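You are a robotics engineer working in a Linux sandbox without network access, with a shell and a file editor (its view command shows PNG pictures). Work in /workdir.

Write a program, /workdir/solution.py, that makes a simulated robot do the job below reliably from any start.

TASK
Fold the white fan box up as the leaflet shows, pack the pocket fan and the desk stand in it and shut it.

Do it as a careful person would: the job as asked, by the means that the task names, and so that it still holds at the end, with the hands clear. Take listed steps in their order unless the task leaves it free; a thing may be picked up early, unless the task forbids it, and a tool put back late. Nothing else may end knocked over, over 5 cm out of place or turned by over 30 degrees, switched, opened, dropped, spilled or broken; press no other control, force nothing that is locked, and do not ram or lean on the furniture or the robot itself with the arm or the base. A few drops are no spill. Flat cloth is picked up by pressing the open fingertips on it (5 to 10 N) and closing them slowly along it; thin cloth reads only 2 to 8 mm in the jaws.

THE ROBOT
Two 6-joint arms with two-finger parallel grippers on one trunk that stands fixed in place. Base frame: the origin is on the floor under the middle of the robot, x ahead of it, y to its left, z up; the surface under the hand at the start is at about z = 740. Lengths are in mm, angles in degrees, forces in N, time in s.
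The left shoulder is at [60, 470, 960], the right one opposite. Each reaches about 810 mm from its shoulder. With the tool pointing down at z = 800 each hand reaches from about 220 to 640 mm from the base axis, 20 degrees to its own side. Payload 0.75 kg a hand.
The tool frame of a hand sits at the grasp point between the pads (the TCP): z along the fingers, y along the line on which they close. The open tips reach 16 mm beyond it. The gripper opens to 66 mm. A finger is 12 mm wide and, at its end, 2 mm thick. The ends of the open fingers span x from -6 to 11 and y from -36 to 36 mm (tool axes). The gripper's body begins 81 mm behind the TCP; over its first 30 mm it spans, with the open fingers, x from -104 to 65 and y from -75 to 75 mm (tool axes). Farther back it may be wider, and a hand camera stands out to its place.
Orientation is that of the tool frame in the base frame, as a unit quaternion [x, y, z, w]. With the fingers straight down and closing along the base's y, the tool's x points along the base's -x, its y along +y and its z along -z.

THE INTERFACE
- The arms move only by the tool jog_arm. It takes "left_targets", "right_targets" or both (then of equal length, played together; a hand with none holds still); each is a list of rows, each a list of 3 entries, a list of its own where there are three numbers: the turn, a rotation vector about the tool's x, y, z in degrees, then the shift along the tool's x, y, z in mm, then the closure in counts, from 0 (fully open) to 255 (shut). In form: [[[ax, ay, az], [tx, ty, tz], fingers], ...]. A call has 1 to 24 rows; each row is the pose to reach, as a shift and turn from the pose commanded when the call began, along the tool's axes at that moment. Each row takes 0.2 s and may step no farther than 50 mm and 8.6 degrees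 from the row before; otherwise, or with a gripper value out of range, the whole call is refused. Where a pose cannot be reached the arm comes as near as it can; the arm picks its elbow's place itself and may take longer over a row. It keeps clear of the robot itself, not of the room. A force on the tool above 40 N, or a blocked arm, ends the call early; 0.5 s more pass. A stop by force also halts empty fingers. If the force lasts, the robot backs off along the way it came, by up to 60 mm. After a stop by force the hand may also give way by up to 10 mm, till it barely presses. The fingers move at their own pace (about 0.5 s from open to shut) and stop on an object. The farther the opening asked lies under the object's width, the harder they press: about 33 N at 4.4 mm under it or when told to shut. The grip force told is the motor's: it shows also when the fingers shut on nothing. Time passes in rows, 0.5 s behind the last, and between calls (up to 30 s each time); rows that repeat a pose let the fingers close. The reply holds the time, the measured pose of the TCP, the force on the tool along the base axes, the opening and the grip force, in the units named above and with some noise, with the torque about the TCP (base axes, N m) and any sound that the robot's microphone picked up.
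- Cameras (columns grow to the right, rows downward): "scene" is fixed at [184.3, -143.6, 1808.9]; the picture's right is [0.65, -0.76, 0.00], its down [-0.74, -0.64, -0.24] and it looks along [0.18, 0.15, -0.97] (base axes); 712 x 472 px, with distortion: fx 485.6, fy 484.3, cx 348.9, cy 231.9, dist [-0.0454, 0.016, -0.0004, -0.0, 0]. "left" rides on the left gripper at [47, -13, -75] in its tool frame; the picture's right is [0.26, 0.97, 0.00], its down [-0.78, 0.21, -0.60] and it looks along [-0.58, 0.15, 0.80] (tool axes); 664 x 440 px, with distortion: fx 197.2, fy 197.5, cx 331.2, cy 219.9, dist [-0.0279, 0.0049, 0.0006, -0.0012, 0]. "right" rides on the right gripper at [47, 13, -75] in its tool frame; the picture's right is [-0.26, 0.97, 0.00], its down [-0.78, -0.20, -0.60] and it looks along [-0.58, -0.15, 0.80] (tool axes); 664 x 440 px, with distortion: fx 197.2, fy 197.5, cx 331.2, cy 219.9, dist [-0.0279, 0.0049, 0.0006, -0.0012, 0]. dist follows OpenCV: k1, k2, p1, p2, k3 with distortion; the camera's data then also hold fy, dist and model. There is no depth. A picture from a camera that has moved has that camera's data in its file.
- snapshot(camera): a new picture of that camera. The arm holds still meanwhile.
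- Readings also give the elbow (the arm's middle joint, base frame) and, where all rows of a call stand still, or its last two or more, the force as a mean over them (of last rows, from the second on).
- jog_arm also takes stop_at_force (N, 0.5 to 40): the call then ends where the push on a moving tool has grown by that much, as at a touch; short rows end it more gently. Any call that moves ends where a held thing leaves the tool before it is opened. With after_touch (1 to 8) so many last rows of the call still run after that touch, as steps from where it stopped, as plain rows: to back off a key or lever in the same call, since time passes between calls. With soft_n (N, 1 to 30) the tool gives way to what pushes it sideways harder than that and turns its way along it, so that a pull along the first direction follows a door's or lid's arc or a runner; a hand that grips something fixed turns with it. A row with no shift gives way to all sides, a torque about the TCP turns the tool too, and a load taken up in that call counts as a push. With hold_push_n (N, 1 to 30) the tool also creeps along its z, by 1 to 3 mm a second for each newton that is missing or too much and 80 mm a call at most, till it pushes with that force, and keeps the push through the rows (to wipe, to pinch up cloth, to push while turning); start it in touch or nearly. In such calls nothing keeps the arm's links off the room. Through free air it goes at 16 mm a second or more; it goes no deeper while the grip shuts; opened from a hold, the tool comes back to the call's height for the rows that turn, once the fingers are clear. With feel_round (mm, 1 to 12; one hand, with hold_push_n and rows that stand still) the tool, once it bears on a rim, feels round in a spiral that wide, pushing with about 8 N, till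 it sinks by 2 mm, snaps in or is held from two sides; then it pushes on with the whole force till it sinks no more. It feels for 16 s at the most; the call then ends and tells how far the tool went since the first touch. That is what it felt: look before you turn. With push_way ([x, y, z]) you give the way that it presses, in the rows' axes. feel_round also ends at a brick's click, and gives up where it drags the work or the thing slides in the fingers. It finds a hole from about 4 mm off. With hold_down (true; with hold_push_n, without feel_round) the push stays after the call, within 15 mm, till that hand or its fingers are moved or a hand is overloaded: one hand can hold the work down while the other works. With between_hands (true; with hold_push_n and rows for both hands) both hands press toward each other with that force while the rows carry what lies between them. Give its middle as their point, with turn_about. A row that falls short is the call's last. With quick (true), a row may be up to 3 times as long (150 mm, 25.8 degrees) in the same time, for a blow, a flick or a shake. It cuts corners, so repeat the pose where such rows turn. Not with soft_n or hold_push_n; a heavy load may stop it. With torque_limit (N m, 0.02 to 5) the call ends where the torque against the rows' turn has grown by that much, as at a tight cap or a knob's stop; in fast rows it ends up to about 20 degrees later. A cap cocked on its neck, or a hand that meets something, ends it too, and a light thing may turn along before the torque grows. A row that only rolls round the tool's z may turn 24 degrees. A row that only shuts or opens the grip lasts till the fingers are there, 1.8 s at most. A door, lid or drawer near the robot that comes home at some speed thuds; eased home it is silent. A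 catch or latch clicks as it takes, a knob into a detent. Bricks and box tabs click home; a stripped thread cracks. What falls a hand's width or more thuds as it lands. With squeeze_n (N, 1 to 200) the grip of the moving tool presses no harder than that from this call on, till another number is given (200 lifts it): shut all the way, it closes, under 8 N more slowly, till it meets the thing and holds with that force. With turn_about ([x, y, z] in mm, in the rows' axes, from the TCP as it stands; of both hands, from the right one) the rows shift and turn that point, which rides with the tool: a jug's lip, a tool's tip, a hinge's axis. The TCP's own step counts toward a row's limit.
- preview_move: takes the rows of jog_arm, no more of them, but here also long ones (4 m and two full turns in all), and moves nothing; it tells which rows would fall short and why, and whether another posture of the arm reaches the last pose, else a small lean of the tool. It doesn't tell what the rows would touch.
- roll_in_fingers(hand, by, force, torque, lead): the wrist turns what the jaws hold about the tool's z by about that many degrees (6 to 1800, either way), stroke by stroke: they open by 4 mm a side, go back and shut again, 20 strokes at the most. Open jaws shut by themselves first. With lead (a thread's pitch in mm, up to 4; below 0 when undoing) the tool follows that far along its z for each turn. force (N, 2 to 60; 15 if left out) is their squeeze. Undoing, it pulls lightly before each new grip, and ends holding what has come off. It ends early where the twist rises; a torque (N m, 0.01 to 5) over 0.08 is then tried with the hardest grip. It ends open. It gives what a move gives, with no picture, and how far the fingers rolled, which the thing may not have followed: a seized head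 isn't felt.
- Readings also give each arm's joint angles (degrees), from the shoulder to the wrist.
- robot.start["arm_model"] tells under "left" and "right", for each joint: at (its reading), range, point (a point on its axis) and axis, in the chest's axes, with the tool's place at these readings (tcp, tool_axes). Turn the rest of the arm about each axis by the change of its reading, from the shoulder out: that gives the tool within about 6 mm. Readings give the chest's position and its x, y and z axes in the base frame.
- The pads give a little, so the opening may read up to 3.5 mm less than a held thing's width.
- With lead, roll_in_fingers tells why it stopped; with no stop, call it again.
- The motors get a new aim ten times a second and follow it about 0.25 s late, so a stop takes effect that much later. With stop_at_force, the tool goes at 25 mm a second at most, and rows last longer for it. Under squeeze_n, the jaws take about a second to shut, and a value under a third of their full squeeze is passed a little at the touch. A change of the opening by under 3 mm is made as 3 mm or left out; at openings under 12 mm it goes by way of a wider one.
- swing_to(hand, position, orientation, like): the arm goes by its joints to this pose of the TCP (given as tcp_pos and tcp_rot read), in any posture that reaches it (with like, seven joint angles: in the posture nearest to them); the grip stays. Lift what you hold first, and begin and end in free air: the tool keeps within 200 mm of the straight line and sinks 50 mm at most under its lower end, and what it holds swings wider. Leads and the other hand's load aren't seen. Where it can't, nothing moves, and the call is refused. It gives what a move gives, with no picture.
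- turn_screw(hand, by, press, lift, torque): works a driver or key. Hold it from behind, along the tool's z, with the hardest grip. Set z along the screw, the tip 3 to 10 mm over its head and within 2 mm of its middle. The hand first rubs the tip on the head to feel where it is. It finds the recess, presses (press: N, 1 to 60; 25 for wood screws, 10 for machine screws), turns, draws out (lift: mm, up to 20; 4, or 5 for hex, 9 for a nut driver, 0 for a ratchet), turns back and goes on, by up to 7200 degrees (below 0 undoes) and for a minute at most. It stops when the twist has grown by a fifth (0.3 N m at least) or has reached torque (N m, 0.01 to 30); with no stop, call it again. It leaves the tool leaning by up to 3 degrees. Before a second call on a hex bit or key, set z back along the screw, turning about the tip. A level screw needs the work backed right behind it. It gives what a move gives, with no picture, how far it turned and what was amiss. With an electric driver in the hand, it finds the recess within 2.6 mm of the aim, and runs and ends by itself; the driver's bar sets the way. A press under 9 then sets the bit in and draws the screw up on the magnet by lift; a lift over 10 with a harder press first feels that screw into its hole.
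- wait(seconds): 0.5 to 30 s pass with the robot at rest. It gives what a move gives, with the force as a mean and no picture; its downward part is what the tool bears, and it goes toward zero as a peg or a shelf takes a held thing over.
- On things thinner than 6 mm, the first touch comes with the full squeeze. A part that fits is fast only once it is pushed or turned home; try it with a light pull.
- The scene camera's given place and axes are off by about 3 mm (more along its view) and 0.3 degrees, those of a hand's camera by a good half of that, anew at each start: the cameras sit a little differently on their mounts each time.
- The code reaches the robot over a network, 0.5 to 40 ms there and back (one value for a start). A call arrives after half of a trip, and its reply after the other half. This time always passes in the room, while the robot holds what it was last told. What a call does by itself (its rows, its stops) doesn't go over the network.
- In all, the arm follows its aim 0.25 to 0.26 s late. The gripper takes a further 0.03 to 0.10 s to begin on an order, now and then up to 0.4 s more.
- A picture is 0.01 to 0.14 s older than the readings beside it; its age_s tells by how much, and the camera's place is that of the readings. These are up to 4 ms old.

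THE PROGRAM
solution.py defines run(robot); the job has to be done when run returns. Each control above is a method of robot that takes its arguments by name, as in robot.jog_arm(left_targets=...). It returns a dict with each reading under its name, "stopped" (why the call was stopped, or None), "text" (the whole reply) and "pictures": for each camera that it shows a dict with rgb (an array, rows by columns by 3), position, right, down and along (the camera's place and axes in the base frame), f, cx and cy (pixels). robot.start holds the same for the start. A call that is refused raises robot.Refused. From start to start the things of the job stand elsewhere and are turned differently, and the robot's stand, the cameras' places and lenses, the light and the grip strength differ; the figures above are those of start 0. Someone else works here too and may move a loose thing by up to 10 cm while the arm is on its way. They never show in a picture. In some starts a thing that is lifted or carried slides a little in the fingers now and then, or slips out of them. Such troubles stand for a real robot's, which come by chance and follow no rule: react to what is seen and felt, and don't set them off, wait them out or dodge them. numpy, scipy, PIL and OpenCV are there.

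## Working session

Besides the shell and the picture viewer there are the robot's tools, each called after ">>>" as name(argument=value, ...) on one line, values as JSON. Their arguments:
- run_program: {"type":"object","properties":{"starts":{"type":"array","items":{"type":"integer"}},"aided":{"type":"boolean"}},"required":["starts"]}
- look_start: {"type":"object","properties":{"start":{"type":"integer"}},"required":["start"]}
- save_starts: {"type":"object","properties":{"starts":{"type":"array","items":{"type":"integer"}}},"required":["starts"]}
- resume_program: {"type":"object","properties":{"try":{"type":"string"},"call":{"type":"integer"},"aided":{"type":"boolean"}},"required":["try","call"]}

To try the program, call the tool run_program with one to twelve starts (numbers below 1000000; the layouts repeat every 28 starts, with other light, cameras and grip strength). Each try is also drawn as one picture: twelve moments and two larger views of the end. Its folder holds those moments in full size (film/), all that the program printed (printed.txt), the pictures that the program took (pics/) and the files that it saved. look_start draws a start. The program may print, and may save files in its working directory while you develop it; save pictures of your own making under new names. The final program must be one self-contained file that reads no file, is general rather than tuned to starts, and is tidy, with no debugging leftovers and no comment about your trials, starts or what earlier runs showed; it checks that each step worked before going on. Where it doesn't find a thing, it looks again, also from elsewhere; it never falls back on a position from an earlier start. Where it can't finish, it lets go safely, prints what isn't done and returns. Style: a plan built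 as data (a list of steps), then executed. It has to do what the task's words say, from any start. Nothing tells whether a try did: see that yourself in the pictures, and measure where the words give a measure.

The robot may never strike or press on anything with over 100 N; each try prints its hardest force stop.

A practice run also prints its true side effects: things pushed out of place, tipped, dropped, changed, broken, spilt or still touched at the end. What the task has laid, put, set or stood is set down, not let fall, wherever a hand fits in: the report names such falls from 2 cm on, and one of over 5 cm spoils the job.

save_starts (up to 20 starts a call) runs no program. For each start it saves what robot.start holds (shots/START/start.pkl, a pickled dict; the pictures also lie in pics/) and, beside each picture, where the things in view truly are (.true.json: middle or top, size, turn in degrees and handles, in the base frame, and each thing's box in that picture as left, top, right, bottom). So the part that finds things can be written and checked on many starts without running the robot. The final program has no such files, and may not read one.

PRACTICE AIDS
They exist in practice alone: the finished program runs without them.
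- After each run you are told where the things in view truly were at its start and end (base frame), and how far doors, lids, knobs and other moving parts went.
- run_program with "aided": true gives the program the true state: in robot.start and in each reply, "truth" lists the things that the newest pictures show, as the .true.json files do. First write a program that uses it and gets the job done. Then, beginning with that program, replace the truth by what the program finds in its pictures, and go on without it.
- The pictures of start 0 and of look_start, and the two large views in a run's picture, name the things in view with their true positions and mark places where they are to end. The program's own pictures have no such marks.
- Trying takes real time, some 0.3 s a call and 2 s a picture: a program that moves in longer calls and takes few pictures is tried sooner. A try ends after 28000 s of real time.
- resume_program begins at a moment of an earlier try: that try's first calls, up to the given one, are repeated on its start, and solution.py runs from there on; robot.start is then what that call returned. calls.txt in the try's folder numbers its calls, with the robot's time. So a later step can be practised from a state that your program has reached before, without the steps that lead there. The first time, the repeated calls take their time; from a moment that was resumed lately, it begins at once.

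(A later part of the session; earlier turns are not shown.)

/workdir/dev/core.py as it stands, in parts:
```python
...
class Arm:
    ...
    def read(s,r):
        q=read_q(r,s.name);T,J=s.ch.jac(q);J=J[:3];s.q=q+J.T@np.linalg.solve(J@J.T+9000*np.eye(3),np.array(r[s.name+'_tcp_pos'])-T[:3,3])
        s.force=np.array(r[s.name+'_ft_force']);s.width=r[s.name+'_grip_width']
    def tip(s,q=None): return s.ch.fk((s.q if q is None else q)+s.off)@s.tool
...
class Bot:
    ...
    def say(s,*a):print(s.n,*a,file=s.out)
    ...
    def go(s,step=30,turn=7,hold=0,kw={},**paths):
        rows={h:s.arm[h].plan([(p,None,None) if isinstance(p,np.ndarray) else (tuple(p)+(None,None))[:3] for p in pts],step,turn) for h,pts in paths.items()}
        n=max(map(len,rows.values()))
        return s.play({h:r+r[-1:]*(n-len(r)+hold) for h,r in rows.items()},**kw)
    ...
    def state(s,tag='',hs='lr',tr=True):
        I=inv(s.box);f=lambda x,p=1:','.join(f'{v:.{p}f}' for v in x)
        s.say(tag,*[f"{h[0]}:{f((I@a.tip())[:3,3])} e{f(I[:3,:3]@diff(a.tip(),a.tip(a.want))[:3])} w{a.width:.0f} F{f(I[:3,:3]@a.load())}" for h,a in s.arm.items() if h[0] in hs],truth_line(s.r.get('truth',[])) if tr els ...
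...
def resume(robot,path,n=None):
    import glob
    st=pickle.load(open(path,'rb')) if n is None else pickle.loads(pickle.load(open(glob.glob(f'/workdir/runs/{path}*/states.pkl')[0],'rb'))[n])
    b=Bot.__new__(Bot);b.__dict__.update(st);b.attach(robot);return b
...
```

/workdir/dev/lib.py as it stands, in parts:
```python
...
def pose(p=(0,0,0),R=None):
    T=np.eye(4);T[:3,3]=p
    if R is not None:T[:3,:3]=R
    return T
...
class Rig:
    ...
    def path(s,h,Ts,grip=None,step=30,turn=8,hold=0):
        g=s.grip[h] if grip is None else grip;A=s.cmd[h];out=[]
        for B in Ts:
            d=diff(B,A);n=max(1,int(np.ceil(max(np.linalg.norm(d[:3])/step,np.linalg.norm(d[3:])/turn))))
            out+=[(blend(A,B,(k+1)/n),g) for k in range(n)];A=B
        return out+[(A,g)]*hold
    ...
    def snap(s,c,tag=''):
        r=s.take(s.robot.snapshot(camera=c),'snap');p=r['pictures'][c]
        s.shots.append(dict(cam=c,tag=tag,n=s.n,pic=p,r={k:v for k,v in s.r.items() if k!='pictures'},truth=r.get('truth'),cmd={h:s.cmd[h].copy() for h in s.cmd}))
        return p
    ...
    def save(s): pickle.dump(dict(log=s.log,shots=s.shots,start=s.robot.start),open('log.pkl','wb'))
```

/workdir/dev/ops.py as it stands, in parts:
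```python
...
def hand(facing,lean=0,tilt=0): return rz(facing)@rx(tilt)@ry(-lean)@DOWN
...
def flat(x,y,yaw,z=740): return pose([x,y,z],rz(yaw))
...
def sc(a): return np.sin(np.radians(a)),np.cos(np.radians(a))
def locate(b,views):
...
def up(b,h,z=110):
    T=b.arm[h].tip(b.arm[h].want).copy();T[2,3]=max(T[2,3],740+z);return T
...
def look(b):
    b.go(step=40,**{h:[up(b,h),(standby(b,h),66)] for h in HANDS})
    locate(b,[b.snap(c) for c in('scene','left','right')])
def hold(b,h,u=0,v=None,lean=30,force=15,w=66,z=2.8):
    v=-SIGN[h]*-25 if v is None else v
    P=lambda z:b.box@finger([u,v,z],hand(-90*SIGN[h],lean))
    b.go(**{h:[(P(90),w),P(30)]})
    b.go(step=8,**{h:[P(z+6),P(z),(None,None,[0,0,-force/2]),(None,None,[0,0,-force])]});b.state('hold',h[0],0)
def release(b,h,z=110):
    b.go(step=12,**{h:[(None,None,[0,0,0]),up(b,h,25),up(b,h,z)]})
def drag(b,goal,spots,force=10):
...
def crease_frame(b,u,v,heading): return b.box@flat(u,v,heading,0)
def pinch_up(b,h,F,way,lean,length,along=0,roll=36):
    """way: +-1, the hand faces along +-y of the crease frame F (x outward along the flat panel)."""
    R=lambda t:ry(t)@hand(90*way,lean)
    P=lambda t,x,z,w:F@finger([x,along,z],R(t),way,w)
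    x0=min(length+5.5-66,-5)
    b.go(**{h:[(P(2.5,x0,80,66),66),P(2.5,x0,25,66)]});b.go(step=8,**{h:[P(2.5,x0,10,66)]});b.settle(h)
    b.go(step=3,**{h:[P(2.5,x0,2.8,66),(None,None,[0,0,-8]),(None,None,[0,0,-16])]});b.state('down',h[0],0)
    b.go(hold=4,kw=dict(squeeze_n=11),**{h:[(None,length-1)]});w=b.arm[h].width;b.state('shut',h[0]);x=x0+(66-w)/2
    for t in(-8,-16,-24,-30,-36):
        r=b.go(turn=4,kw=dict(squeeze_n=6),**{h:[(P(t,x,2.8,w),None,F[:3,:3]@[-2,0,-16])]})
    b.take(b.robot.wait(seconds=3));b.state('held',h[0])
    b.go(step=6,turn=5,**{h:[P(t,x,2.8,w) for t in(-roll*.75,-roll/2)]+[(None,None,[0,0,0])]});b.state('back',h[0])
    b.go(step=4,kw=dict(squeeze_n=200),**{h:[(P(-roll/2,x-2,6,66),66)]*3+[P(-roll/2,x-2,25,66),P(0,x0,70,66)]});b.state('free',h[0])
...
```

```bash
cd /workdir; dev/o 3 -3 | sed 's/ [lr]:[45][0-9].[0-9],-\?[12][0-9].[0-9],[56].*F[^ ]* \([r|]\)/ \1/'
```

```text
runs/027_start21
116 hold l:-0.3,158.7,2.5 e-0.3,-0.4,-1.4 w20 F-2.1,1.5,-7.1 r:-2.0,-261.4,3.5 e-2.0,-2.3,-0.4 w19 F1.5,2.1,-12.5 
117 dragged l:12.4,168.6,2.7 e0.4,2.4,-1.1 w20 F7.9,2.8,-9.4 r:14.2,-251.0,3.6 e2.3,0.9,-0.3 w20 F3.9,2.5,-6.8 | 414,24,742 y-9 Ffe=85 Fs=73
118 eased l:12.5,168.4,2.7 e0.6,2.1,-1.1 w20 F0.4,-1.3,-9.4 r:14.3,-251.2,3.5 e2.4,0.7,-0.3 w20 F-2.9,-1.3,-6.8 | 414,24,742 y-9
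119 up l:0.6,160.0,109.7 e0.6,0.9,-0.3 w20 F-2.2,0.4,1.1 r:0.9,-259.3,110.9 e0.9,-0.2,0.9 w20 F-0.6,0.1,-0.7 | 414,23,742 y-9 Fbe=83
123 locate 3 3 [-6.3  9.3  1.1] res [1.4 1.9 1.5] box [413.5  25.2] -8.9 | 414,23,742 y-9
126 down l:-153.1,45.2,0.8 e-0.9,0.2,-0.6 w66 F0.2,0.4,-15.3 
127 shut l:-154.0,44.8,0.8 e-1.8,-0.2,-0.6 w58 F1.1,0.9,-15.5 | 410,23,742 y-9
133 held l:-148.3,45.4,18.5 e-1.7,0.4,-1.4 w54 F4.8,-0.5,-12.6 | 410,24,742 y-9 Ns=42
134 back l:-151.7,44.1,11.0 e-0.9,-0.9,-0.8 w54 F0.5,1.4,2.4 | 413,22,742 y-9 Ns=20
135 free l:-151.8,45.1,69.4 e0.4,0.1,-0.6 w66 F-0.9,0.7,1.4 | 414,22,742 y-9
139 locate 3 3 [ 1.  -1.7 -0.1] res [11.3  2.4  1.1] box [414.2  23.4] -9.0 | 414,22,742 y-9
141 hold r:47.4,-17.1,6.5 e-2.6,2.7,0.7 w66 F1.6,-0.5,-21.7 
144 60 l:-120.7,28.0,36.7 e1.4,-1.2,0.8 w66 F3.1,1.5,2.4 | 416,23,741 y-10 Fbe=61 Fs=80 Ns=57
145 peak l:-64.6,26.2,31.5 e-2.1,-3.0,1.4 w66 F3.8,0.4,-3.9 | 416,23,741 y-10 Nbe=-8 Nfe=-8 Ns=139
146 held l:-63.1,25.8,30.5 e-0.6,-3.4,0.4 w66 F1.1,2.4,-1.0 | 416,23,741 y-9 Nbe=-14 Nfe=-14 Ns=141
147 free l:-114.2,29.1,88.7 e1.6,-0.1,0.5 w66 F-1.2,0.5,0.5 | 416,23,741 y-9 Nbe=-0 Nfe=-0 Ns=84
149 ear0 l:-129.2,107.3,15.1 e-1.0,1.0,-2.6 w44 F-2.8,3.0,5.5 | 416,23,741 y-9
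150 ear 45 l:-81.8,96.0,17.1 e2.0,0.5,-0.6 w34 F-1.8,-0.1,2.8 | 416,23,741 y-9 Nfe=42 Ns=88
151 ear 90 l:-69.5,64.8,17.6 e0.9,0.8,-0.1 w34 F-2.6,-0.9,0.7 | 416,23,741 y-9 Nfe=87
152 ear 135 l:-82.5,26.5,16.6 e-0.3,-0.3,-1.2 w34 F-2.9,-0.3,0.6 | 416,23,741 y-9 Nfe=134 Ns=79
153 ear 152 l:-92.8,16.2,17.5 e0.1,-0.4,-0.3 w34 F-2.1,-1.0,-0.6 | 416,23,741 y-9 Nfe=150 Ns=77
153 reached l:-92.8,16.2,17.5 e0.1,-0.4,-0.3 w34 F-2.1,-1.0,-0.6 | 416,23,741 y-9
154 held l:-92.5,15.6,17.6 e0.5,-1.0,-0.2 w34 F-2.6,-0.4,-0.5 | 416,23,741 y-9
155 back l:-71.7,72.1,17.7 e-0.2,-0.7,-0.0 w34 F0.3,0.2,0.1 | 416,23,741 y-9 Nfe=86
156 free l:-74.8,86.0,88.2 e0.6,-1.3,0.4 w34 F-0.4,1.6,1.6 | 417,23,741 y-9
161 locate 3 3 [ 2.   0.9 -0.4] res [1.  2.1 1.8] box [416.3  24. ] -9.4 | 417,22,742 y-10 Fbe=66
163 hold l:51.1,17.9,5.6 e1.1,-1.9,-0.2 w66 F-4.4,4.5,-17.8 
165 ear0 r:-129.4,-107.8,15.5 e0.4,-1.5,-2.3 w44 F-0.8,-0.5,2.7 | 417,22,741 y-10 Ffe=56
166 ear 45 | 417,22,741 y-10 Nbe=39 Ns=88
167 ear 90 | 417,22,741 y-10 Nbe=90 Ns=85
168 ear 135 | 417,22,741 y-10 Nbe=133 Ns=78
169 ear 152 | 417,22,741 y-10 Nbe=150 Ns=77
169 reached | 417,22,741 y-10
170 held r:-95.3,-14.7,17.9 e-0.7,1.8,0.1 w34 F-2.3,-1.7,0.8 | 417,22,741 y-10
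171 back r:-71.5,-73.2,17.8 e1.6,-0.4,0.1 w34 F-1.6,-0.9,0.2 | 417,22,741 y-10 Nbe=86
172 free r:-76.6,-86.1,88.1 e0.4,1.2,0.3 w34 F-1.7,-3.2,1.0 | 417,22,741 y-10
177 locate 3 3 [-0.5 -0.1  0.1] res [0.6 1.6 1.9] box [415.8  24. ] -9.3 | 416,23,742 y-10 Ffe=68
```

```bash
cd /workdir; cat >> dev/ops.py <<'E'
def on_inner(front,roll,r,out=1.4):
    """(v, z) of a point on the inner wall's under side, r from its crease, and the wall's direction."""
    d=lambda a:np.array(sc(a)[::-1]);a=front+roll
    return np.array([64.1,1.4])+53.1*d(front)+6.7*d(front+roll/2)+r*d(a)+out*d(a-90),a
def roll_front(b,h,u=-40,depth=14):
    R=hand(180);L=51.6
    def P(v,z,w,f=(0,0)):return (b.box@pose([u,v+w/2,z],R),w,b.box[:3,:3]@[0,*f])
    def at(front,roll,w=None,k=1):
        p,a=on_inner(front,roll,L);s,c=sc(a)
        if a<71:d=min(depth,(p[1]-2.5)/.95);p=p-d*np.array([.33,.95])+[2,0]
        else:p=on_inner(front,roll,L-depth)[0]+[np.interp(a,[160,200],[2,0]),0]
        return P(*p,65.5-p[0] if w is None else w,k*np.array([-3*s-1,3*c]))
    b.go(**{h:[P(190,80,20),P(190,20,20)]});b.go(step=6,**{h:[P(190,3,20)]});b.state('f0',h[0])
    b.go(step=6,**{h:[P(176,3,20),at(0,12,20,0),at(0,20,20,.5),at(10,24,20),at(20,28,20)]});b.state('f1',h[0])
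    b.go(step=8,**{h:[at(32,33,30),at(45,38,40),at(58,43,50),at(70,48,60)]});b.state('f2',h[0])
    b.go(step=8,**{h:[at(80,54,66),at(90,62,66),at(92,76,66),at(92,90,66)]});b.state('f3',h[0]);b.snap('right')
    b.go(step=5,**{h:[at(92,102,60),at(92,112,50),at(91,122)]});b.state('f4',h[0])
    b.go(step=4,**{h:[at(90,a,k=.5) for a in(135,150)]});b.state('f5',h[0]);b.snap('right')
    b.go(step=3,hold=2,**{h:[at(90,a,k=0) for a in(160,170)]});b.state('f6',h[0])
    b.go(step=3,hold=4,**{h:[(P(55,17,10)[0],0,[0,0,0])]});b.state('f7',h[0]);b.snap('right')
    b.go(step=12,hold=2,**{h:[(None,40)]});b.state('f8',h[0])
    b.go(step=20,**{h:[up(b,h)]});b.state('f9',h[0])
E
cat > solution.py <<'E'
import sys; sys.path.insert(0,'/workdir/dev')
from ops import *
def run(robot):
    b=resume(robot,'027',177)
    try: exp(b)
    finally: b.save()
def exp(b):
    b.go(left=[b.box@pose([-30,150,110],hand(-135)),b.box@pose([-30,150,100],hand(180))])
    pinch_up(b,'left',crease_frame(b,0,119,90),1,0,56.5,along=30)
    b.go(left=[b.box@pose([-30,150,110],hand(180))]);locate(b,[b.snap('right'),b.snap('scene')])
    hold(b,'right',40,-12,lean=38,force=22,w=20)
    roll_front(b,'left')
    release(b,'right');b.go(left=[b.box@pose([-30,150,110],hand(-135))]);look(b)
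E
```

```text
(no output)
```

>>> resume_program(try="027_start21", call=177, aided=true)

```text
start 21: the program ran to its end; ended at 364 s after 39 calls; force stops 3, the hardest at 50 N; side effects: none; picture: runs/028_start21/film.png
truly, at the start (base frame, mm): white fan box middle [393.0, 94.0, 741.0], turned -178.0 degrees; pocket fan middle [329.0, 394.0, 751.0], turned 43.0 degrees; white fan box inside top [393.0, 93.0, 743.0], turned -178.0 degrees; desk stand middle [471.0, -259.0, 748.0], turned -125.0 degrees; white fan box inner wall middle [388.0, 244.0, 741.0], turned to -0.0 degrees (shut 90.0, open 0.0); white fan box wall top middle [389.0, 215.0, 741.0], turned to -0.0 degrees (shut 90.0, open 0.0); white fan box front wall middle [390.0, 185.0, 741.0], turned to -0.0 degrees (shut 90.0, open 0.0); white fan box left front ear middle [543.0, 189.0, 741.0], turned to -0.0 degrees (shut 90.0, open 0.0); white fan box right back ear middle [243.0, -1.0, 741.0], turned to 0.0 degrees (shut 90.0, open 0.0); white fan box right lid wing middle [258.0, -90.0, 741.0], turned to 0.0 degrees (shut 90.0, open 0.0); white fan box back wall middle [396.0, 4.0, 741.0], turned to -0.0 degrees (shut 90.0, open 0.0); white fan box right side middle [240.0, 89.0, 741.0], turned to 0.0 degrees (shut 90.0, open 0.0); white fan box lid middle [399.0, -82.0, 741.0], turned to -0.0 degrees (shut 90.0, open 0.0); white fan box left side middle [546.0, 99.0, 741.0], turned to 0.0 degrees (shut 90.0, open 0.0); white fan box lid flap middle [402.0, -163.0, 741.0], turned to -0.0 degrees (shut 90.0, open 0.0); white fan box right front ear middle [237.0, 179.0, 741.0], turned to -0.0 degrees (shut 90.0, open 0.0)
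truly, at the end (base frame, mm): white fan box middle [419.0, 5.0, 742.0], turned 172.0 degrees; pocket fan middle [329.0, 394.0, 751.0], turned 43.0 degrees; white fan box inside top [418.0, 3.0, 743.0], turned 172.0 degrees; desk stand middle [511.0, -280.0, 748.0], turned -118.0 degrees; white fan box inner wall middle [432.0, 95.0, 815.0], turned to 1.4 degrees (shut 90.0, open 0.0); white fan box wall top middle [433.0, 100.0, 786.0], turned to 48.0 degrees (shut 90.0, open 0.0); white fan box front wall middle [430.0, 85.0, 762.0], turned to 51.1 degrees (shut 90.0, open 0.0); white fan box lid middle [393.0, -170.0, 742.0], turned to 0.0 degrees (shut 90.0, open 0.0); white fan box back wall middle [406.0, -85.0, 742.0], turned to -0.0 degrees (shut 90.0, open 0.0); white fan box right back ear middle [311.0, -44.0, 771.0], turned to 85.0 degrees (shut 90.0, open 0.0); white fan box right front ear middle [329.0, 81.0, 771.0], turned to 85.4 degrees (shut 90.0, open 0.0); white fan box left back ear middle [512.0, -82.0, 772.0], turned to 67.1 degrees (shut 90.0, open 0.0); white fan box left front ear middle [529.0, 52.0, 773.0], turned to 85.4 degrees (shut 90.0, open 0.0); white fan box lid flap middle [382.0, -250.0, 742.0], turned to -0.0 degrees (shut 90.0, open 0.0); white fan box right lid wing middle [253.0, -153.0, 742.0], turned to 0.0 degrees (shut 90.0, open 0.0); white fan box left lid wing middle [533.0, -193.0, 742.0], turned to 0.0 degrees (shut 90.0, open 0.0)
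truly, parts that move: white fan box inner wall turns from 90 (shut) to 0 (open) degrees: -0 at the start, -0.5 to 14.1 on the way, 1.4 at the end; white fan box wall top turns from 90 (shut) to 0 (open) degrees: -0 at the start, -0 to 84.8 on the way, 48 at the end; white fan box front wall turns from 90 (shut) to 0 (open) degrees: -0 at the start, -0 to 91.9 on the way, 51.1 at the end; white fan box left front ear turns from 90 (shut) to 0 (open) degrees: -0 at the start, -0 to 110.4 on the way, 85.4 at the end; white fan box right back ear turns from 90 (shut) to 0 (open) degrees: 0 at the start, -14.1 to 150.1 on the way, 85 at the end; white fan box right lid wing turns from 90 (shut) to 0 (open) degrees: 0 at the start, 0 to 0 on the way, 0 at the end; white fan box back wall turns from 90 (shut) to 0 (open) degrees: -0 at the start, -0 to -0 on the way, -0 at the end; white fan box right side turns from 90 (shut) to 0 (open) degrees: 0 at the start, 0 to 141.4 on the way, 84.7 at the end
```

```bash
cd /workdir; dev/o 3 -6
```

```text
runs/028_start21
182 down l:-28.7,145.0,-0.1 e1.3,-2.0,-1.5 w66 F-3.0,2.5,-11.8 
183 shut l:-28.7,146.4,0.0 e1.3,-0.5,-1.3 w62 F-2.6,1.3,-12.7 | 417,25,742 y-10 Fbe=67 Ffe=68 Nbe=85 Nfe=85 Ns=77
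189 held l:-28.7,139.7,20.0 e1.3,-1.4,-1.0 w59 F-2.1,-1.9,-11.2 | 417,25,742 y-10 inner=14 rim=28
190 back l:-31.2,145.7,12.1 e-1.2,0.2,-0.3 w54 F1.6,-1.3,-0.1 | 415,27,742 y-9 inner=-0 rim=10
191 free l:-30.8,147.5,71.0 e-0.8,0.5,1.0 w66 F2.8,-1.4,-2.8 | 415,26,742 y-9
194 locate 2 2 [-2.2  3.4  0.3] res [1.2 1.2] box [414.7  27.7] -9.1 | 415,26,742 y-9
196 hold r:41.6,-7.4,7.5 e1.6,-0.2,1.0 w20 F-0.5,-0.3,-21.7 
198 f0 l:-41.5,199.1,3.6 e-1.5,-0.9,0.6 w20 F2.0,0.0,-2.1 | 416,26,741 y-9 Fs=79
199 f1 l:-38.8,169.3,47.7 e1.2,6.8,0.3 w19 F0.1,-8.9,-0.1 | 416,26,741 y-9 front=12 inner=11 rim=28
200 f2 l:-38.5,97.6,93.9 e1.5,0.2,2.0 w59 F-1.9,-4.3,-2.5 | 416,26,741 y-9 front=64 Ffe=81 Fs=75 rim=45
201 f3 l:-38.8,48.4,64.3 e1.2,-5.3,5.1 w66 F-1.3,1.4,-5.5 | 416,26,741 y-9 front=92 inner=14 Ffe=110 Fs=82 Nfe=107 Ns=83 rim=64
203 f4 l:-38.3,42.9,53.1 e1.7,-2.4,14.8 w43 F8.7,-7.4,-20.1 | 416,26,741 y-9 inner=10 Ffe=106 Fs=89 Nfe=101 Ns=88 rim=83
204 >> stopped in row 4 (left hand): the force on the tool passed its limit at 50 N (the readings are from after the stop); the commanded pose is now the measured one
204 f5 l:-36.1,49.1,53.8 e0.0,0.0,0.0 w41 F0.0,0.0,0.0 | 416,26,741 y-9 Ffe=102
206 >> stopped in row 11 (left hand): the force on the tool passed its limit at 40 N (the readings are from after the stop); the commanded pose is now the measured one
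206 f6 l:-33.5,48.2,53.8 e0.0,0.0,0.0 w25 F0.0,0.0,0.0 | 417,23,741 y-9 Ffe=99 Nfe=97 rim=85
207 >> stopped in row 12 (left hand): the force on the tool passed its limit at 45 N (the readings are from after the stop); the commanded pose is now the measured one
207 f7 l:-30.2,48.8,56.7 e0.0,0.0,0.0 w6 F0.0,0.0,0.0 | 419,17,741 y-10 inner=3 Ffe=95 Nfe=93 rim=79
209 f8 l:-27.6,52.7,57.6 e2.6,3.9,0.9 w40 F0.0,-3.3,-1.8 | 420,7,741 y-9 rim=74
210 f9 l:-31.8,51.2,107.3 e-1.6,2.4,-2.7 w41 F0.3,-0.7,1.7 | 419,5,742 y-8 front=51 Ffe=86 Fs=80 Nfe=86 Ns=85 rim=48
216 locate 3 3 [  4.9 -19.    1.6] res [8.3 5.8 5.1] box [416.5   8.1] -7.5 | 419,5,742 y-8
```

View /tmp/m.png

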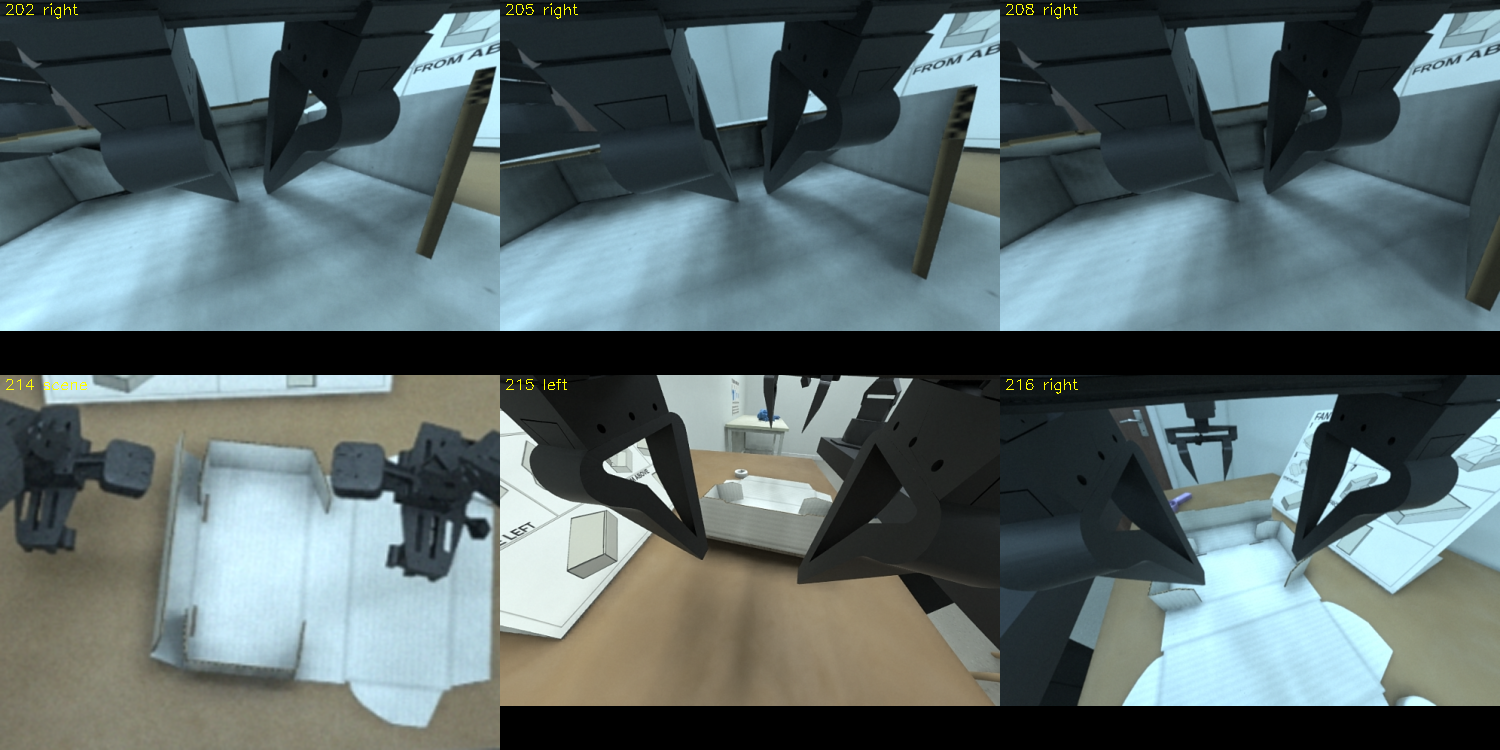

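```bash
cd /workdir
cat > solution.py <<'E'
import sys; sys.path.insert(0,'/workdir/dev')
from ops import *
def run(robot):
    b=resume(robot,'028',202)
    try: exp(b)
    finally: b.save()
def exp(b):
    h='left';R=hand(180);u=-40
    def P(v,z,w,f=(0,0)):return (b.box@pose([u,v+w/2,z],R),w,b.box[:3,:3]@[0,*f])
    b.state('s','l')
    for v,z,f in((19,52,6),(19,47,8),(20,42,10),(22,37,12),(24,33,12),(26,30,12)):
        b.go(step=3,hold=1,left=[P(v,z,66,(-2,-f))]);b.state('p','l')
        if b.r['stopped']:break
    b.snap('right');b.snap('scene')
E
```

```text
(no output)
```

>>> resume_program(try="028_start21", call=202, aided=true)

```text
start 21: the program ran to its end; ended at 352 s after 8 calls; force stops 0; side effects: fan box is still touched; fan box inner is still touched; picture: runs/029_start21/film.png
truly, at the start (base frame, mm): white fan box middle [393.0, 94.0, 741.0], turned -178.0 degrees; pocket fan middle [329.0, 394.0, 751.0], turned 43.0 degrees; white fan box inside top [393.0, 93.0, 743.0], turned -178.0 degrees; desk stand middle [471.0, -259.0, 748.0], turned -125.0 degrees; white fan box inner wall middle [388.0, 244.0, 741.0], turned to -0.0 degrees (shut 90.0, open 0.0); white fan box wall top middle [389.0, 215.0, 741.0], turned to -0.0 degrees (shut 90.0, open 0.0); white fan box front wall middle [390.0, 185.0, 741.0], turned to -0.0 degrees (shut 90.0, open 0.0); white fan box left front ear middle [543.0, 189.0, 741.0], turned to -0.0 degrees (shut 90.0, open 0.0); white fan box right back ear middle [243.0, -1.0, 741.0], turned to 0.0 degrees (shut 90.0, open 0.0); white fan box right lid wing middle [258.0, -90.0, 741.0], turned to 0.0 degrees (shut 90.0, open 0.0); white fan box back wall middle [396.0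, 4.0, 741.0], turned to -0.0 degrees (shut 90.0, open 0.0); white fan box right side middle [240.0, 89.0, 741.0], turned to 0.0 degrees (shut 90.0, open 0.0); white fan box lid middle [399.0, -82.0, 741.0], turned to -0.0 degrees (shut 90.0, open 0.0); white fan box left side middle [546.0, 99.0, 741.0], turned to 0.0 degrees (shut 90.0, open 0.0); white fan box lid flap middle [402.0, -163.0, 741.0], turned to -0.0 degrees (shut 90.0, open 0.0); white fan box right front ear middle [237.0, 179.0, 741.0], turned to -0.0 degrees (shut 90.0, open 0.0)
truly, at the end (base frame, mm): white fan box middle [416.0, 26.0, 741.0], turned 171.0 degrees; pocket fan middle [329.0, 394.0, 751.0], turned 43.0 degrees; white fan box inside top [416.0, 25.0, 743.0], turned 171.0 degrees; desk stand middle [499.0, -271.0, 748.0], turned -126.0 degrees; white fan box front wall middle [426.0, 91.0, 768.0], turned to 87.5 degrees (shut 90.0, open 0.0); white fan box inner wall middle [423.0, 68.0, 779.0], turned to 73.2 degrees (shut 90.0, open 0.0); white fan box wall top middle [426.0, 89.0, 796.0], turned to 65.8 degrees (shut 90.0, open 0.0); white fan box right front ear middle [328.0, 103.0, 770.0], turned to 89.3 degrees (shut 90.0, open 0.0); white fan box left back ear middle [504.0, -62.0, 769.0], turned to 66.7 degrees (shut 90.0, open 0.0); white fan box back wall middle [401.0, -63.0, 741.0], turned to 0.0 degrees (shut 90.0, open 0.0); white fan box left side middle [542.0, 5.0, 768.0], turned to 86.8 degrees (shut 90.0, open 0.0); white fan box left front ear middle [523.0, 70.0, 770.0], turned to 89.3 degrees (shut 90.0, open 0.0); white fan box right side middle [289.0, 47.0, 768.0], turned to 86.8 degrees (shut 90.0, open 0.0); white fan box right back ear middle [308.0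, -20.0, 770.0], turned to 85.4 degrees (shut 90.0, open 0.0); white fan box lid middle [387.0, -148.0, 742.0], turned to 0.0 degrees (shut 90.0, open 0.0); white fan box left lid wing middle [526.0, -174.0, 742.0], turned to 0.0 degrees (shut 90.0, open 0.0)
truly, parts that move: white fan box inner wall turns from 90 (shut) to 0 (open) degrees: -0 at the start, -0.5 to 73.3 on the way, 73.2 at the end; white fan box wall top turns from 90 (shut) to 0 (open) degrees: -0 at the start, -0 to 65.8 on the way, 65.8 at the end; white fan box front wall turns from 90 (shut) to 0 (open) degrees: -0 at the start, -0 to 91.9 on the way, 87.5 at the end; white fan box left front ear turns from 90 (shut) to 0 (open) degrees: -0 at the start, -0 to 110.7 on the way, 89.3 at the end; white fan box right back ear turns from 90 (shut) to 0 (open) degrees: 0 at the start, 0 to 85.5 on the way, 85.4 at the end; white fan box right lid wing turns from 90 (shut) to 0 (open) degrees: 0 at the start, 0 to 0 on the way, 0 at the end; white fan box back wall turns from 90 (shut) to 0 (open) degrees: -0 at the start, -0 to -0 on the way, 0 at the end; white fan box right side turns from 90 (shut) to 0 (open) degrees: 0 at the start, 0 to 86.8 on the way, 86.8 at the end
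```

```bash
cd /workdir; dev/o
```

```text
runs/029_start21
202 s l:-38.8,48.4,64.3 e1.2,-5.3,5.1 w66 F-1.3,1.4,-5.5 | 416,26,741 y-9 front=92 inner=14 Fbe=67 Ffe=110 Fs=82 Nbe=85 Nfe=107 Ns=83 rim=64
203 p l:-38.9,47.7,57.1 e1.1,-4.3,5.1 w66 F-0.3,-1.0,-9.4 | 416,26,741 y-9 inner=29 Fs=84 rim=59
204 p l:-38.5,48.0,53.6 e1.5,-4.0,6.6 w66 F0.7,-2.2,-13.4 | 416,26,741 y-9 inner=39 rim=55
205 p l:-38.6,48.8,50.6 e1.4,-4.2,8.6 w66 F1.5,-2.7,-17.3 | 416,26,741 y-9 inner=49 Fs=85 Nfe=105 rim=50
206 p l:-38.6,49.8,47.9 e1.4,-5.2,10.9 w66 F3.5,-3.9,-22.5 | 416,26,741 y-9 inner=57 Ffe=108 Ns=85 rim=46
207 p l:-38.5,50.9,45.1 e1.5,-6.1,12.1 w66 F4.0,-3.8,-23.7 | 416,26,741 y-9 inner=64 Nfe=102 rim=43
208 p l:-44.6,59.5,22.5 e-4.6,0.5,-7.5 w66 F-0.4,-0.6,-5.3 | 416,26,741 y-9 front=88 inner=73 Ffe=90 Fs=87 Nfe=90 Ns=87 rim=65
```

```bash
cd /workdir; cat > solution.py <<'E'
import sys; sys.path.insert(0,'/workdir/dev')
from ops import *
def run(robot):
    b=resume(robot,'029',208)
    try: exp(b)
    finally: b.save()
def exp(b):
    h='left';R=hand(180);u=-42
    def P(v,z,w,f=(0,0)):return (b.box@pose([u,v+w/2,z],R),w,b.box[:3,:3]@[0,*f])
    b.state('s','l')
    b.go(step=3,hold=1,left=[P(27,26,66,(0,-3))]);b.state('p','l')
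    for v,z in((28,25),(36,22),(43,21),(48,21),(52,21),(55,21),(58,21)):
        b.go(step=3,hold=2,left=[P(v,z,65.5-v,(0,-2))]);b.state('p','l');b.say(b.r['left_gripper_force'])
        if b.r['stopped']:break
    b.snap('right')
    b.go(step=3,hold=2,left=[P(50,21,21,(0,0))]);b.state('p','l')
    b.go(step=3,hold=2,left=[P(35,21,45,(0,0))]);b.state('p','l')
    b.go(step=20,**{h:[up(b,h)]});b.state('f9',h[0])
    release(b,'right');b.go(left=[b.box@pose([-30,150,110],hand(-135))]);look(b)
E
```

```text
(no output)
```

>>> resume_program(try="029_start21", call=208, aided=true)

```text
start 21: the program ran to its end; ended at 368 s after 13 calls; force stops 0; side effects: none; picture: runs/030_start21/film.png
truly, at the start (base frame, mm): white fan box middle [393.0, 94.0, 741.0], turned -178.0 degrees; pocket fan middle [329.0, 394.0, 751.0], turned 43.0 degrees; white fan box inside top [393.0, 93.0, 743.0], turned -178.0 degrees; desk stand middle [471.0, -259.0, 748.0], turned -125.0 degrees; white fan box inner wall middle [388.0, 244.0, 741.0], turned to -0.0 degrees (shut 90.0, open 0.0); white fan box wall top middle [389.0, 215.0, 741.0], turned to -0.0 degrees (shut 90.0, open 0.0); white fan box front wall middle [390.0, 185.0, 741.0], turned to -0.0 degrees (shut 90.0, open 0.0); white fan box left front ear middle [543.0, 189.0, 741.0], turned to -0.0 degrees (shut 90.0, open 0.0); white fan box right back ear middle [243.0, -1.0, 741.0], turned to 0.0 degrees (shut 90.0, open 0.0); white fan box right lid wing middle [258.0, -90.0, 741.0], turned to 0.0 degrees (shut 90.0, open 0.0); white fan box back wall middle [396.0, 4.0, 741.0], turned to -0.0 degrees (shut 90.0, open 0.0); white fan box right side middle [240.0, 89.0, 741.0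], turned to 0.0 degrees (shut 90.0, open 0.0); white fan box lid middle [399.0, -82.0, 741.0], turned to -0.0 degrees (shut 90.0, open 0.0); white fan box left side middle [546.0, 99.0, 741.0], turned to 0.0 degrees (shut 90.0, open 0.0); white fan box lid flap middle [402.0, -163.0, 741.0], turned to -0.0 degrees (shut 90.0, open 0.0); white fan box right front ear middle [237.0, 179.0, 741.0], turned to -0.0 degrees (shut 90.0, open 0.0)
truly, at the end (base frame, mm): white fan box middle [417.0, 28.0, 742.0], turned 169.0 degrees; pocket fan middle [329.0, 394.0, 751.0], turned 43.0 degrees; white fan box inside top [417.0, 26.0, 743.0], turned 169.0 degrees; desk stand middle [499.0, -271.0, 748.0], turned -126.0 degrees; white fan box inner wall middle [432.0, 104.0, 807.0], turned to 53.0 degrees (shut 90.0, open 0.0); white fan box wall top middle [435.0, 123.0, 787.0], turned to 34.2 degrees (shut 90.0, open 0.0); white fan box front wall middle [432.0, 107.0, 762.0], turned to 51.5 degrees (shut 90.0, open 0.0); white fan box lid middle [384.0, -145.0, 742.0], turned to 0.0 degrees (shut 90.0, open 0.0); white fan box right front ear middle [331.0, 108.0, 771.0], turned to 85.4 degrees (shut 90.0, open 0.0); white fan box left front ear middle [529.0, 70.0, 773.0], turned to 85.5 degrees (shut 90.0, open 0.0); white fan box back wall middle [400.0, -61.0, 742.0], turned to -0.0 degrees (shut 90.0, open 0.0); white fan box lid flap middle [369.0, -225.0, 742.0], turned to -0.0 degrees (shut 90.0, open 0.0); white fan box left back ear middle [506.0, -63.0, 772.0], turned to 66.9 degrees (shut 90.0, open 0.0); white fan box right back ear middle [307.0, -16.0, 771.0], turned to 85.1 degrees (shut 90.0, open 0.0); white fan box left lid wing middle [522.0, -175.0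, 742.0], turned to 0.0 degrees (shut 90.0, open 0.0); white fan box right lid wing middle [244.0, -122.0, 742.0], turned to 0.0 degrees (shut 90.0, open 0.0)
truly, parts that move: white fan box inner wall turns from 90 (shut) to 0 (open) degrees: -0 at the start, -0 to 99.9 on the way, 53 at the end; white fan box wall top turns from 90 (shut) to 0 (open) degrees: -0 at the start, -0 to 65.7 on the way, 34.2 at the end; white fan box front wall turns from 90 (shut) to 0 (open) degrees: -0 at the start, -0 to 91.9 on the way, 51.5 at the end; white fan box left front ear turns from 90 (shut) to 0 (open) degrees: -0 at the start, -0 to 110.7 on the way, 85.5 at the end; white fan box right back ear turns from 90 (shut) to 0 (open) degrees: 0 at the start, 0 to 85.4 on the way, 85.1 at the end; white fan box right lid wing turns from 90 (shut) to 0 (open) degrees: 0 at the start, 0 to 0 on the way, 0 at the end; white fan box back wall turns from 90 (shut) to 0 (open) degrees: -0 at the start, -0 to -0 on the way, -0 at the end; white fan box right side turns from 90 (shut) to 0 (open) degrees: 0 at the start, 0 to 87.5 on the way, 84.7 at the end
```

```bash
cd /workdir; dev/o 2 -4
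```

```text
runs/030_start21
208 s l:-44.6,59.5,22.5 e-4.6,0.5,-7.5 w66 F-0.4,-0.6,-5.3 | 416,26,741 y-9 front=88 inner=73 Fbe=67 Ffe=90 Fs=87 Nbe=85 Nfe=90 Ns=87 rim=65
209 p l:-46.8,58.3,19.1 e-4.8,-1.7,-6.9 w66 F-0.6,3.2,4.1 | 416,26,741 y-9
210 p l:-45.5,50.5,24.0 e-3.5,3.7,-1.0 w38 F5.6,-5.7,-6.2 | 416,29,741 y-11 front=90 inner=80 Ffe=93 Nfe=92 rim=59
210 3.7
211 >> stopped in row 3 (left hand): the held thing left the tool; the commanded pose is now the measured one
211 p l:-44.3,54.9,22.8 e0.0,0.0,0.0 w28 F0.0,0.0,0.0 | 416,28,741 y-10 inner=89 rim=62
211 5.5
213 >> stopped in row 4 (left hand): the held thing left the tool; the commanded pose is now the measured one
213 p l:-43.2,58.5,22.9 e0.0,0.0,0.0 w21 F0.0,0.0,0.0 | 418,28,741 y-10 front=89 inner=100 rim=60
214 p l:-43.3,54.0,22.8 e-1.2,-3.5,1.8 w46 F1.5,0.9,-1.8 | 418,28,741 y-10 front=87 inner=87 rim=54
215 f9 l:-42.8,58.1,109.0 e-0.8,0.6,-1.0 w46 F1.4,-1.5,-0.3 | 417,28,742 y-11 front=52 inner=53 Fs=80 Ns=85 rim=34
221 locate 3 3 [ 0.6  3.9 -1.4] res [1.  3.2 5.1] box [415.9  31.4] -10.5 | 417,28,742 y-11 Ffe=86 Nfe=85
```

```bash
cd /workdir; cat > solution.py <<'E'
import sys; sys.path.insert(0,'/workdir/dev')
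from ops import *
def run(robot):
    b=resume(robot,'029',208)
    try: exp(b)
    finally: b.save()
def exp(b):
    h='left';R=hand(180);u=-43
    def P(v,z,w,f=(0,0)):return (b.box@pose([u,v,z],R),w,b.box[:3,:3]@[0,*f])
    b.state('s','l')
    b.go(step=3,hold=1,left=[P(57,26,66,(0,-1))]);b.state('p','l')
    b.go(kw=dict(squeeze_n=25),hold=3,left=[(None,0)]);b.state('shut','l');b.say(b.r['left_gripper_force'])
    for f in(6,12,18,24):
        b.go(hold=1,left=[(None,None,[0,0,-f])]);b.state('p','l')
    b.snap('right')
    b.go(left=[(None,None,[0,0,-10]),(None,None,[0,0,0])]);b.state('p','l')
    b.go(hold=2,left=[(None,30)]);b.state('open','l')
    b.go(step=20,**{h:[up(b,h)]});b.state('f9',h[0])
    release(b,'right');b.go(left=[b.box@pose([-30,150,110],hand(-135))]);look(b)
E
```

```text
(no output)
```

>>> resume_program(try="029_start21", call=208, aided=true)

```text
start 21: the program ran to its end; ended at 372 s after 16 calls; force stops 0; side effects: none; picture: runs/031_start21/film.png
truly, at the start (base frame, mm): white fan box middle [393.0, 94.0, 741.0], turned -178.0 degrees; pocket fan middle [329.0, 394.0, 751.0], turned 43.0 degrees; white fan box inside top [393.0, 93.0, 743.0], turned -178.0 degrees; desk stand middle [471.0, -259.0, 748.0], turned -125.0 degrees; white fan box inner wall middle [388.0, 244.0, 741.0], turned to -0.0 degrees (shut 90.0, open 0.0); white fan box wall top middle [389.0, 215.0, 741.0], turned to -0.0 degrees (shut 90.0, open 0.0); white fan box front wall middle [390.0, 185.0, 741.0], turned to -0.0 degrees (shut 90.0, open 0.0); white fan box left front ear middle [543.0, 189.0, 741.0], turned to -0.0 degrees (shut 90.0, open 0.0); white fan box right back ear middle [243.0, -1.0, 741.0], turned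 to 0.0 degrees (shut 90.0, open 0.0); white fan box right lid wing middle [258.0, -90.0, 741.0], turned to 0.0 degrees (shut 90.0, open 0.0); white fan box back wall middle [396.0, 4.0, 741.0], turned to -0.0 degrees (shut 90.0, open 0.0); white fan box right side middle [240.0, 89.0, 741.0], turned to 0.0 degrees (shut 90.0, open 0.0); white fan box lid middle [399.0, -82.0, 741.0], turned to -0.0 degrees (shut 90.0, open 0.0); white fan box left side middle [546.0, 99.0, 741.0], turned to 0.0 degrees (shut 90.0, open 0.0); white fan box lid flap middle [402.0, -163.0, 741.0], turned to -0.0 degrees (shut 90.0, open 0.0); white fan box right front ear middle [237.0, 179.0, 741.0], turned to -0.0 degrees (shut 90.0, open 0.0)
truly, at the end (base frame, mm): white fan box middle [416.0, 27.0, 742.0], turned 171.0 degrees; pocket fan middle [329.0, 394.0, 751.0], turned 43.0 degrees; white fan box inside top [416.0, 25.0, 743.0], turned 171.0 degrees; desk stand middle [499.0, -271.0, 748.0], turned -126.0 degrees; white fan box wall top middle [432.0, 122.0, 787.0], turned to 38.3 degrees (shut 90.0, open 0.0); white fan box inner wall middle [428.0, 99.0, 800.0], turned to 66.0 degrees (shut 90.0, open 0.0); white fan box lid middle [387.0, -147.0, 742.0], turned to -0.0 degrees (shut 90.0, open 0.0); white fan box front wall middle [429.0, 106.0, 762.0], turned to 51.6 degrees (shut 90.0, open 0.0); white fan box lid flap middle [374.0, -227.0, 742.0], turned to -0.0 degrees (shut 90.0, open 0.0); white fan box back wall middle [401.0, -63.0, 742.0], turned to 0.0 degrees (shut 90.0, open 0.0); white fan box left back ear middle [507.0, -62.0, 772.0], turned to 66.8 degrees (shut 90.0, open 0.0); white fan box right front ear middle [328.0, 105.0, 771.0], turned to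 85.4 degrees (shut 90.0, open 0.0); white fan box right back ear middle [307.0, -19.0, 771.0], turned to 85.3 degrees (shut 90.0, open 0.0); white fan box left front ear middle [527.0, 72.0, 773.0], turned to 85.4 degrees (shut 90.0, open 0.0); white fan box right lid wing middle [247.0, -127.0, 742.0], turned to 0.0 degrees (shut 90.0, open 0.0); white fan box left lid wing middle [527.0, -173.0, 742.0], turned to 0.0 degrees (shut 90.0, open 0.0)
truly, parts that move: white fan box inner wall turns from 90 (shut) to 0 (open) degrees: -0 at the start, -0 to 112.7 on the way, 66 at the end; white fan box wall top turns from 90 (shut) to 0 (open) degrees: -0 at the start, -0 to 67.3 on the way, 38.3 at the end; white fan box front wall turns from 90 (shut) to 0 (open) degrees: -0 at the start, -0 to 90.3 on the way, 51.6 at the end; white fan box left front ear turns from 90 (shut) to 0 (open) degrees: -0 at the start, -0 to 90.2 on the way, 85.4 at the end; white fan box right back ear turns from 90 (shut) to 0 (open) degrees: 0 at the start, 0 to 85.4 on the way, 85.3 at the end; white fan box right lid wing turns from 90 (shut) to 0 (open) degrees: 0 at the start, 0 to 0 on the way, 0 at the end; white fan box back wall turns from 90 (shut) to 0 (open) degrees: -0 at the start, -0 to -0 on the way, 0 at the end; white fan box right side turns from 90 (shut) to 0 (open) degrees: 0 at the start, 0 to 88.2 on the way, 84.7 at the end
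```

```bash
cd /workdir; dev/o 2 -4
```

```text
runs/031_start21
208 s l:-44.6,59.5,22.5 e-4.6,0.5,-7.5 w66 F-0.4,-0.6,-5.3 | 416,26,741 y-9 front=88 inner=73 Fbe=67 Ffe=90 Fs=87 Nbe=85 Nfe=90 Ns=87 rim=65
209 p l:-46.5,57.5,21.5 e-3.5,0.5,-4.5 w66 F1.5,-0.5,1.5 | 416,26,741 y-9
210 shut l:-48.6,61.7,19.7 e-5.6,4.7,-6.3 w8 F4.5,-4.2,0.1 | 416,26,741 y-9 front=90 inner=113 rim=67
210 23.6
211 p l:-48.5,61.6,19.6 e-5.5,4.6,-6.4 w8 F4.3,-4.1,-4.7 | 416,26,741 y-9
212 p l:-48.5,61.6,19.6 e-5.5,4.6,-6.4 w8 F4.1,-3.9,-10.5 | 416,26,741 y-9
213 p l:-48.5,61.6,19.5 e-5.5,4.6,-6.5 w8 F3.6,-3.4,-15.9 | 416,26,741 y-9
214 p l:-48.4,61.4,19.4 e-5.4,4.4,-6.6 w8 F2.3,-2.2,-20.5 | 416,26,741 y-9
216 p l:-48.5,61.8,19.6 e-5.5,4.8,-6.4 w8 F2.8,-2.7,2.9 | 416,26,741 y-9
217 open l:-49.2,59.7,19.5 e-6.2,2.7,-6.5 w30 F2.2,-0.5,4.1 | 416,26,741 y-9 front=89 inner=101 rim=59
218 f9 l:-42.9,56.8,109.4 e0.1,-0.2,-0.6 w30 F-1.3,0.6,1.1 | 416,26,741 y-9 front=52 inner=66 Fs=80 Nfe=85 Ns=85 rim=38
224 locate 3 3 [-0.   3.8  0.1] res [ 1.2  3.7 15.5] box [415.2  31.4] -9.0 | 416,27,742 y-9 Ffe=85
```

```bash
cd /workdir
python3 - <<'E'
s=open('/workdir/dev/ops.py').read()
i=s.index('def roll_front')
s=s[:i]+'''def roll_front(b,h,u=45,depth=14,lean=5):
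    R=hand(0,lean);L=51.6
    def P(v,z,w,f=(0,0)):return (b.box@pose([u,v+w/2,z],R),w,b.box[:3,:3]@[0,*f])
    def at(front,roll,w=None,k=1):
        p,a=on_inner(front,roll,L);s,c=sc(a)
        if a<71:d=min(depth,(p[1]-2.5)/.95);p=p-d*np.array([.33,.95])+[2,0]
        else:p=on_inner(front,roll,L-depth)[0]+[np.interp(a,[160,200],[2,0]),0]
        return P(*p,w,k*np.array([-3*s-1,3*c]))
    b.go(**{h:[P(190,80,20),P(190,20,20)]});b.go(step=6,**{h:[P(190,3,20)]});b.state('f0',h[0])
    b.go(step=6,**{h:[P(176,3,20),at(0,12,20,0),at(0,20,20,.5),at(10,24,20),at(20,28,20)]});b.state('f1',h[0])
    b.go(step=8,**{h:[at(32,30,30),at(45,32,40),at(58,34,50),at(70,36,60)]});b.state('f2',h[0])
    b.go(step=8,**{h:[at(80,38,66),at(90,42,66),at(92,60,66),at(92,76,66),at(92,90,66)]});b.state('f3',h[0])
    for v,z,f in((19,50,6),(20,44,8),(21,38,9),(23,33,10),(25,30,12),(25,30,16),(25,30,20)):
        b.go(step=3,**{h:[P(v,z,66,(-2,-f))]});b.state('p',h[0])
        if (inv(b.box)@b.arm[h].tip())[2,3]<36:break
    b.go(step=3,hold=1,**{h:[P(25,27,66,(0,-3))]});b.state('p',h[0])
    b.go(kw=dict(squeeze_n=9),hold=3,**{h:[(None,0)]});b.state('shut',h[0])
def press_rim(b,h,u=-85,lean=20):
    P=lambda z:b.box@pose([u,59,z],hand(90,lean))
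    b.go(step=12,**{h:[(None,None,[0,0,0]),up(b,h,25),up(b,h,75)]})
    b.go(**{h:[(P(85),20)]});b.go(step=6,**{h:[P(66),P(58)]});b.state('rim')
    for f in(5,10,15,20,25,30):
        b.go(**{h:[(None,None,[0,0,-f])]});b.state('rim',h[0])
'''
open('/workdir/dev/ops.py','w').write(s)
E
cat > solution.py <<'E'
import sys; sys.path.insert(0,'/workdir/dev')
from ops import *
def run(robot):
    b=resume(robot,'027',177)
    try: exp(b)
    finally: b.save()
def exp(b):
    drag(b,flat(368,10,-4),dict(left=(0,165),right=(0,-265)));look(b)
    b.go(left=[b.box@pose([30,150,110],hand(0))])
    pinch_up(b,'left',crease_frame(b,0,123.9,90),-1,0,51.6,along=-30,x0=-2.5)
    b.go(left=[b.box@pose([30,150,110],hand(0))]);locate(b,[b.snap('right'),b.snap('scene')])
    hold(b,'right',-40,-12,lean=30,force=22,w=20)
    roll_front(b,'left')
    press_rim(b,'right')
    b.go(kw=dict(squeeze_n=30),hold=3,left=[(None,0)]);b.state('shut')
    b.snap('right');b.snap('scene')
E
sed -i 's/def pinch_up(b,h,F,way,lean,length,along=0,roll=36):/def pinch_up(b,h,F,way,lean,length,along=0,roll=36,x0=None):/; s/    x0=min(length+5.5-66,-5)/    x0=x0 or min(length+5.5-66,-5)/; s/\[(None,length-1)\]/[(None,length-x0-8)]/' dev/ops.py
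```

```text
(no output)
```

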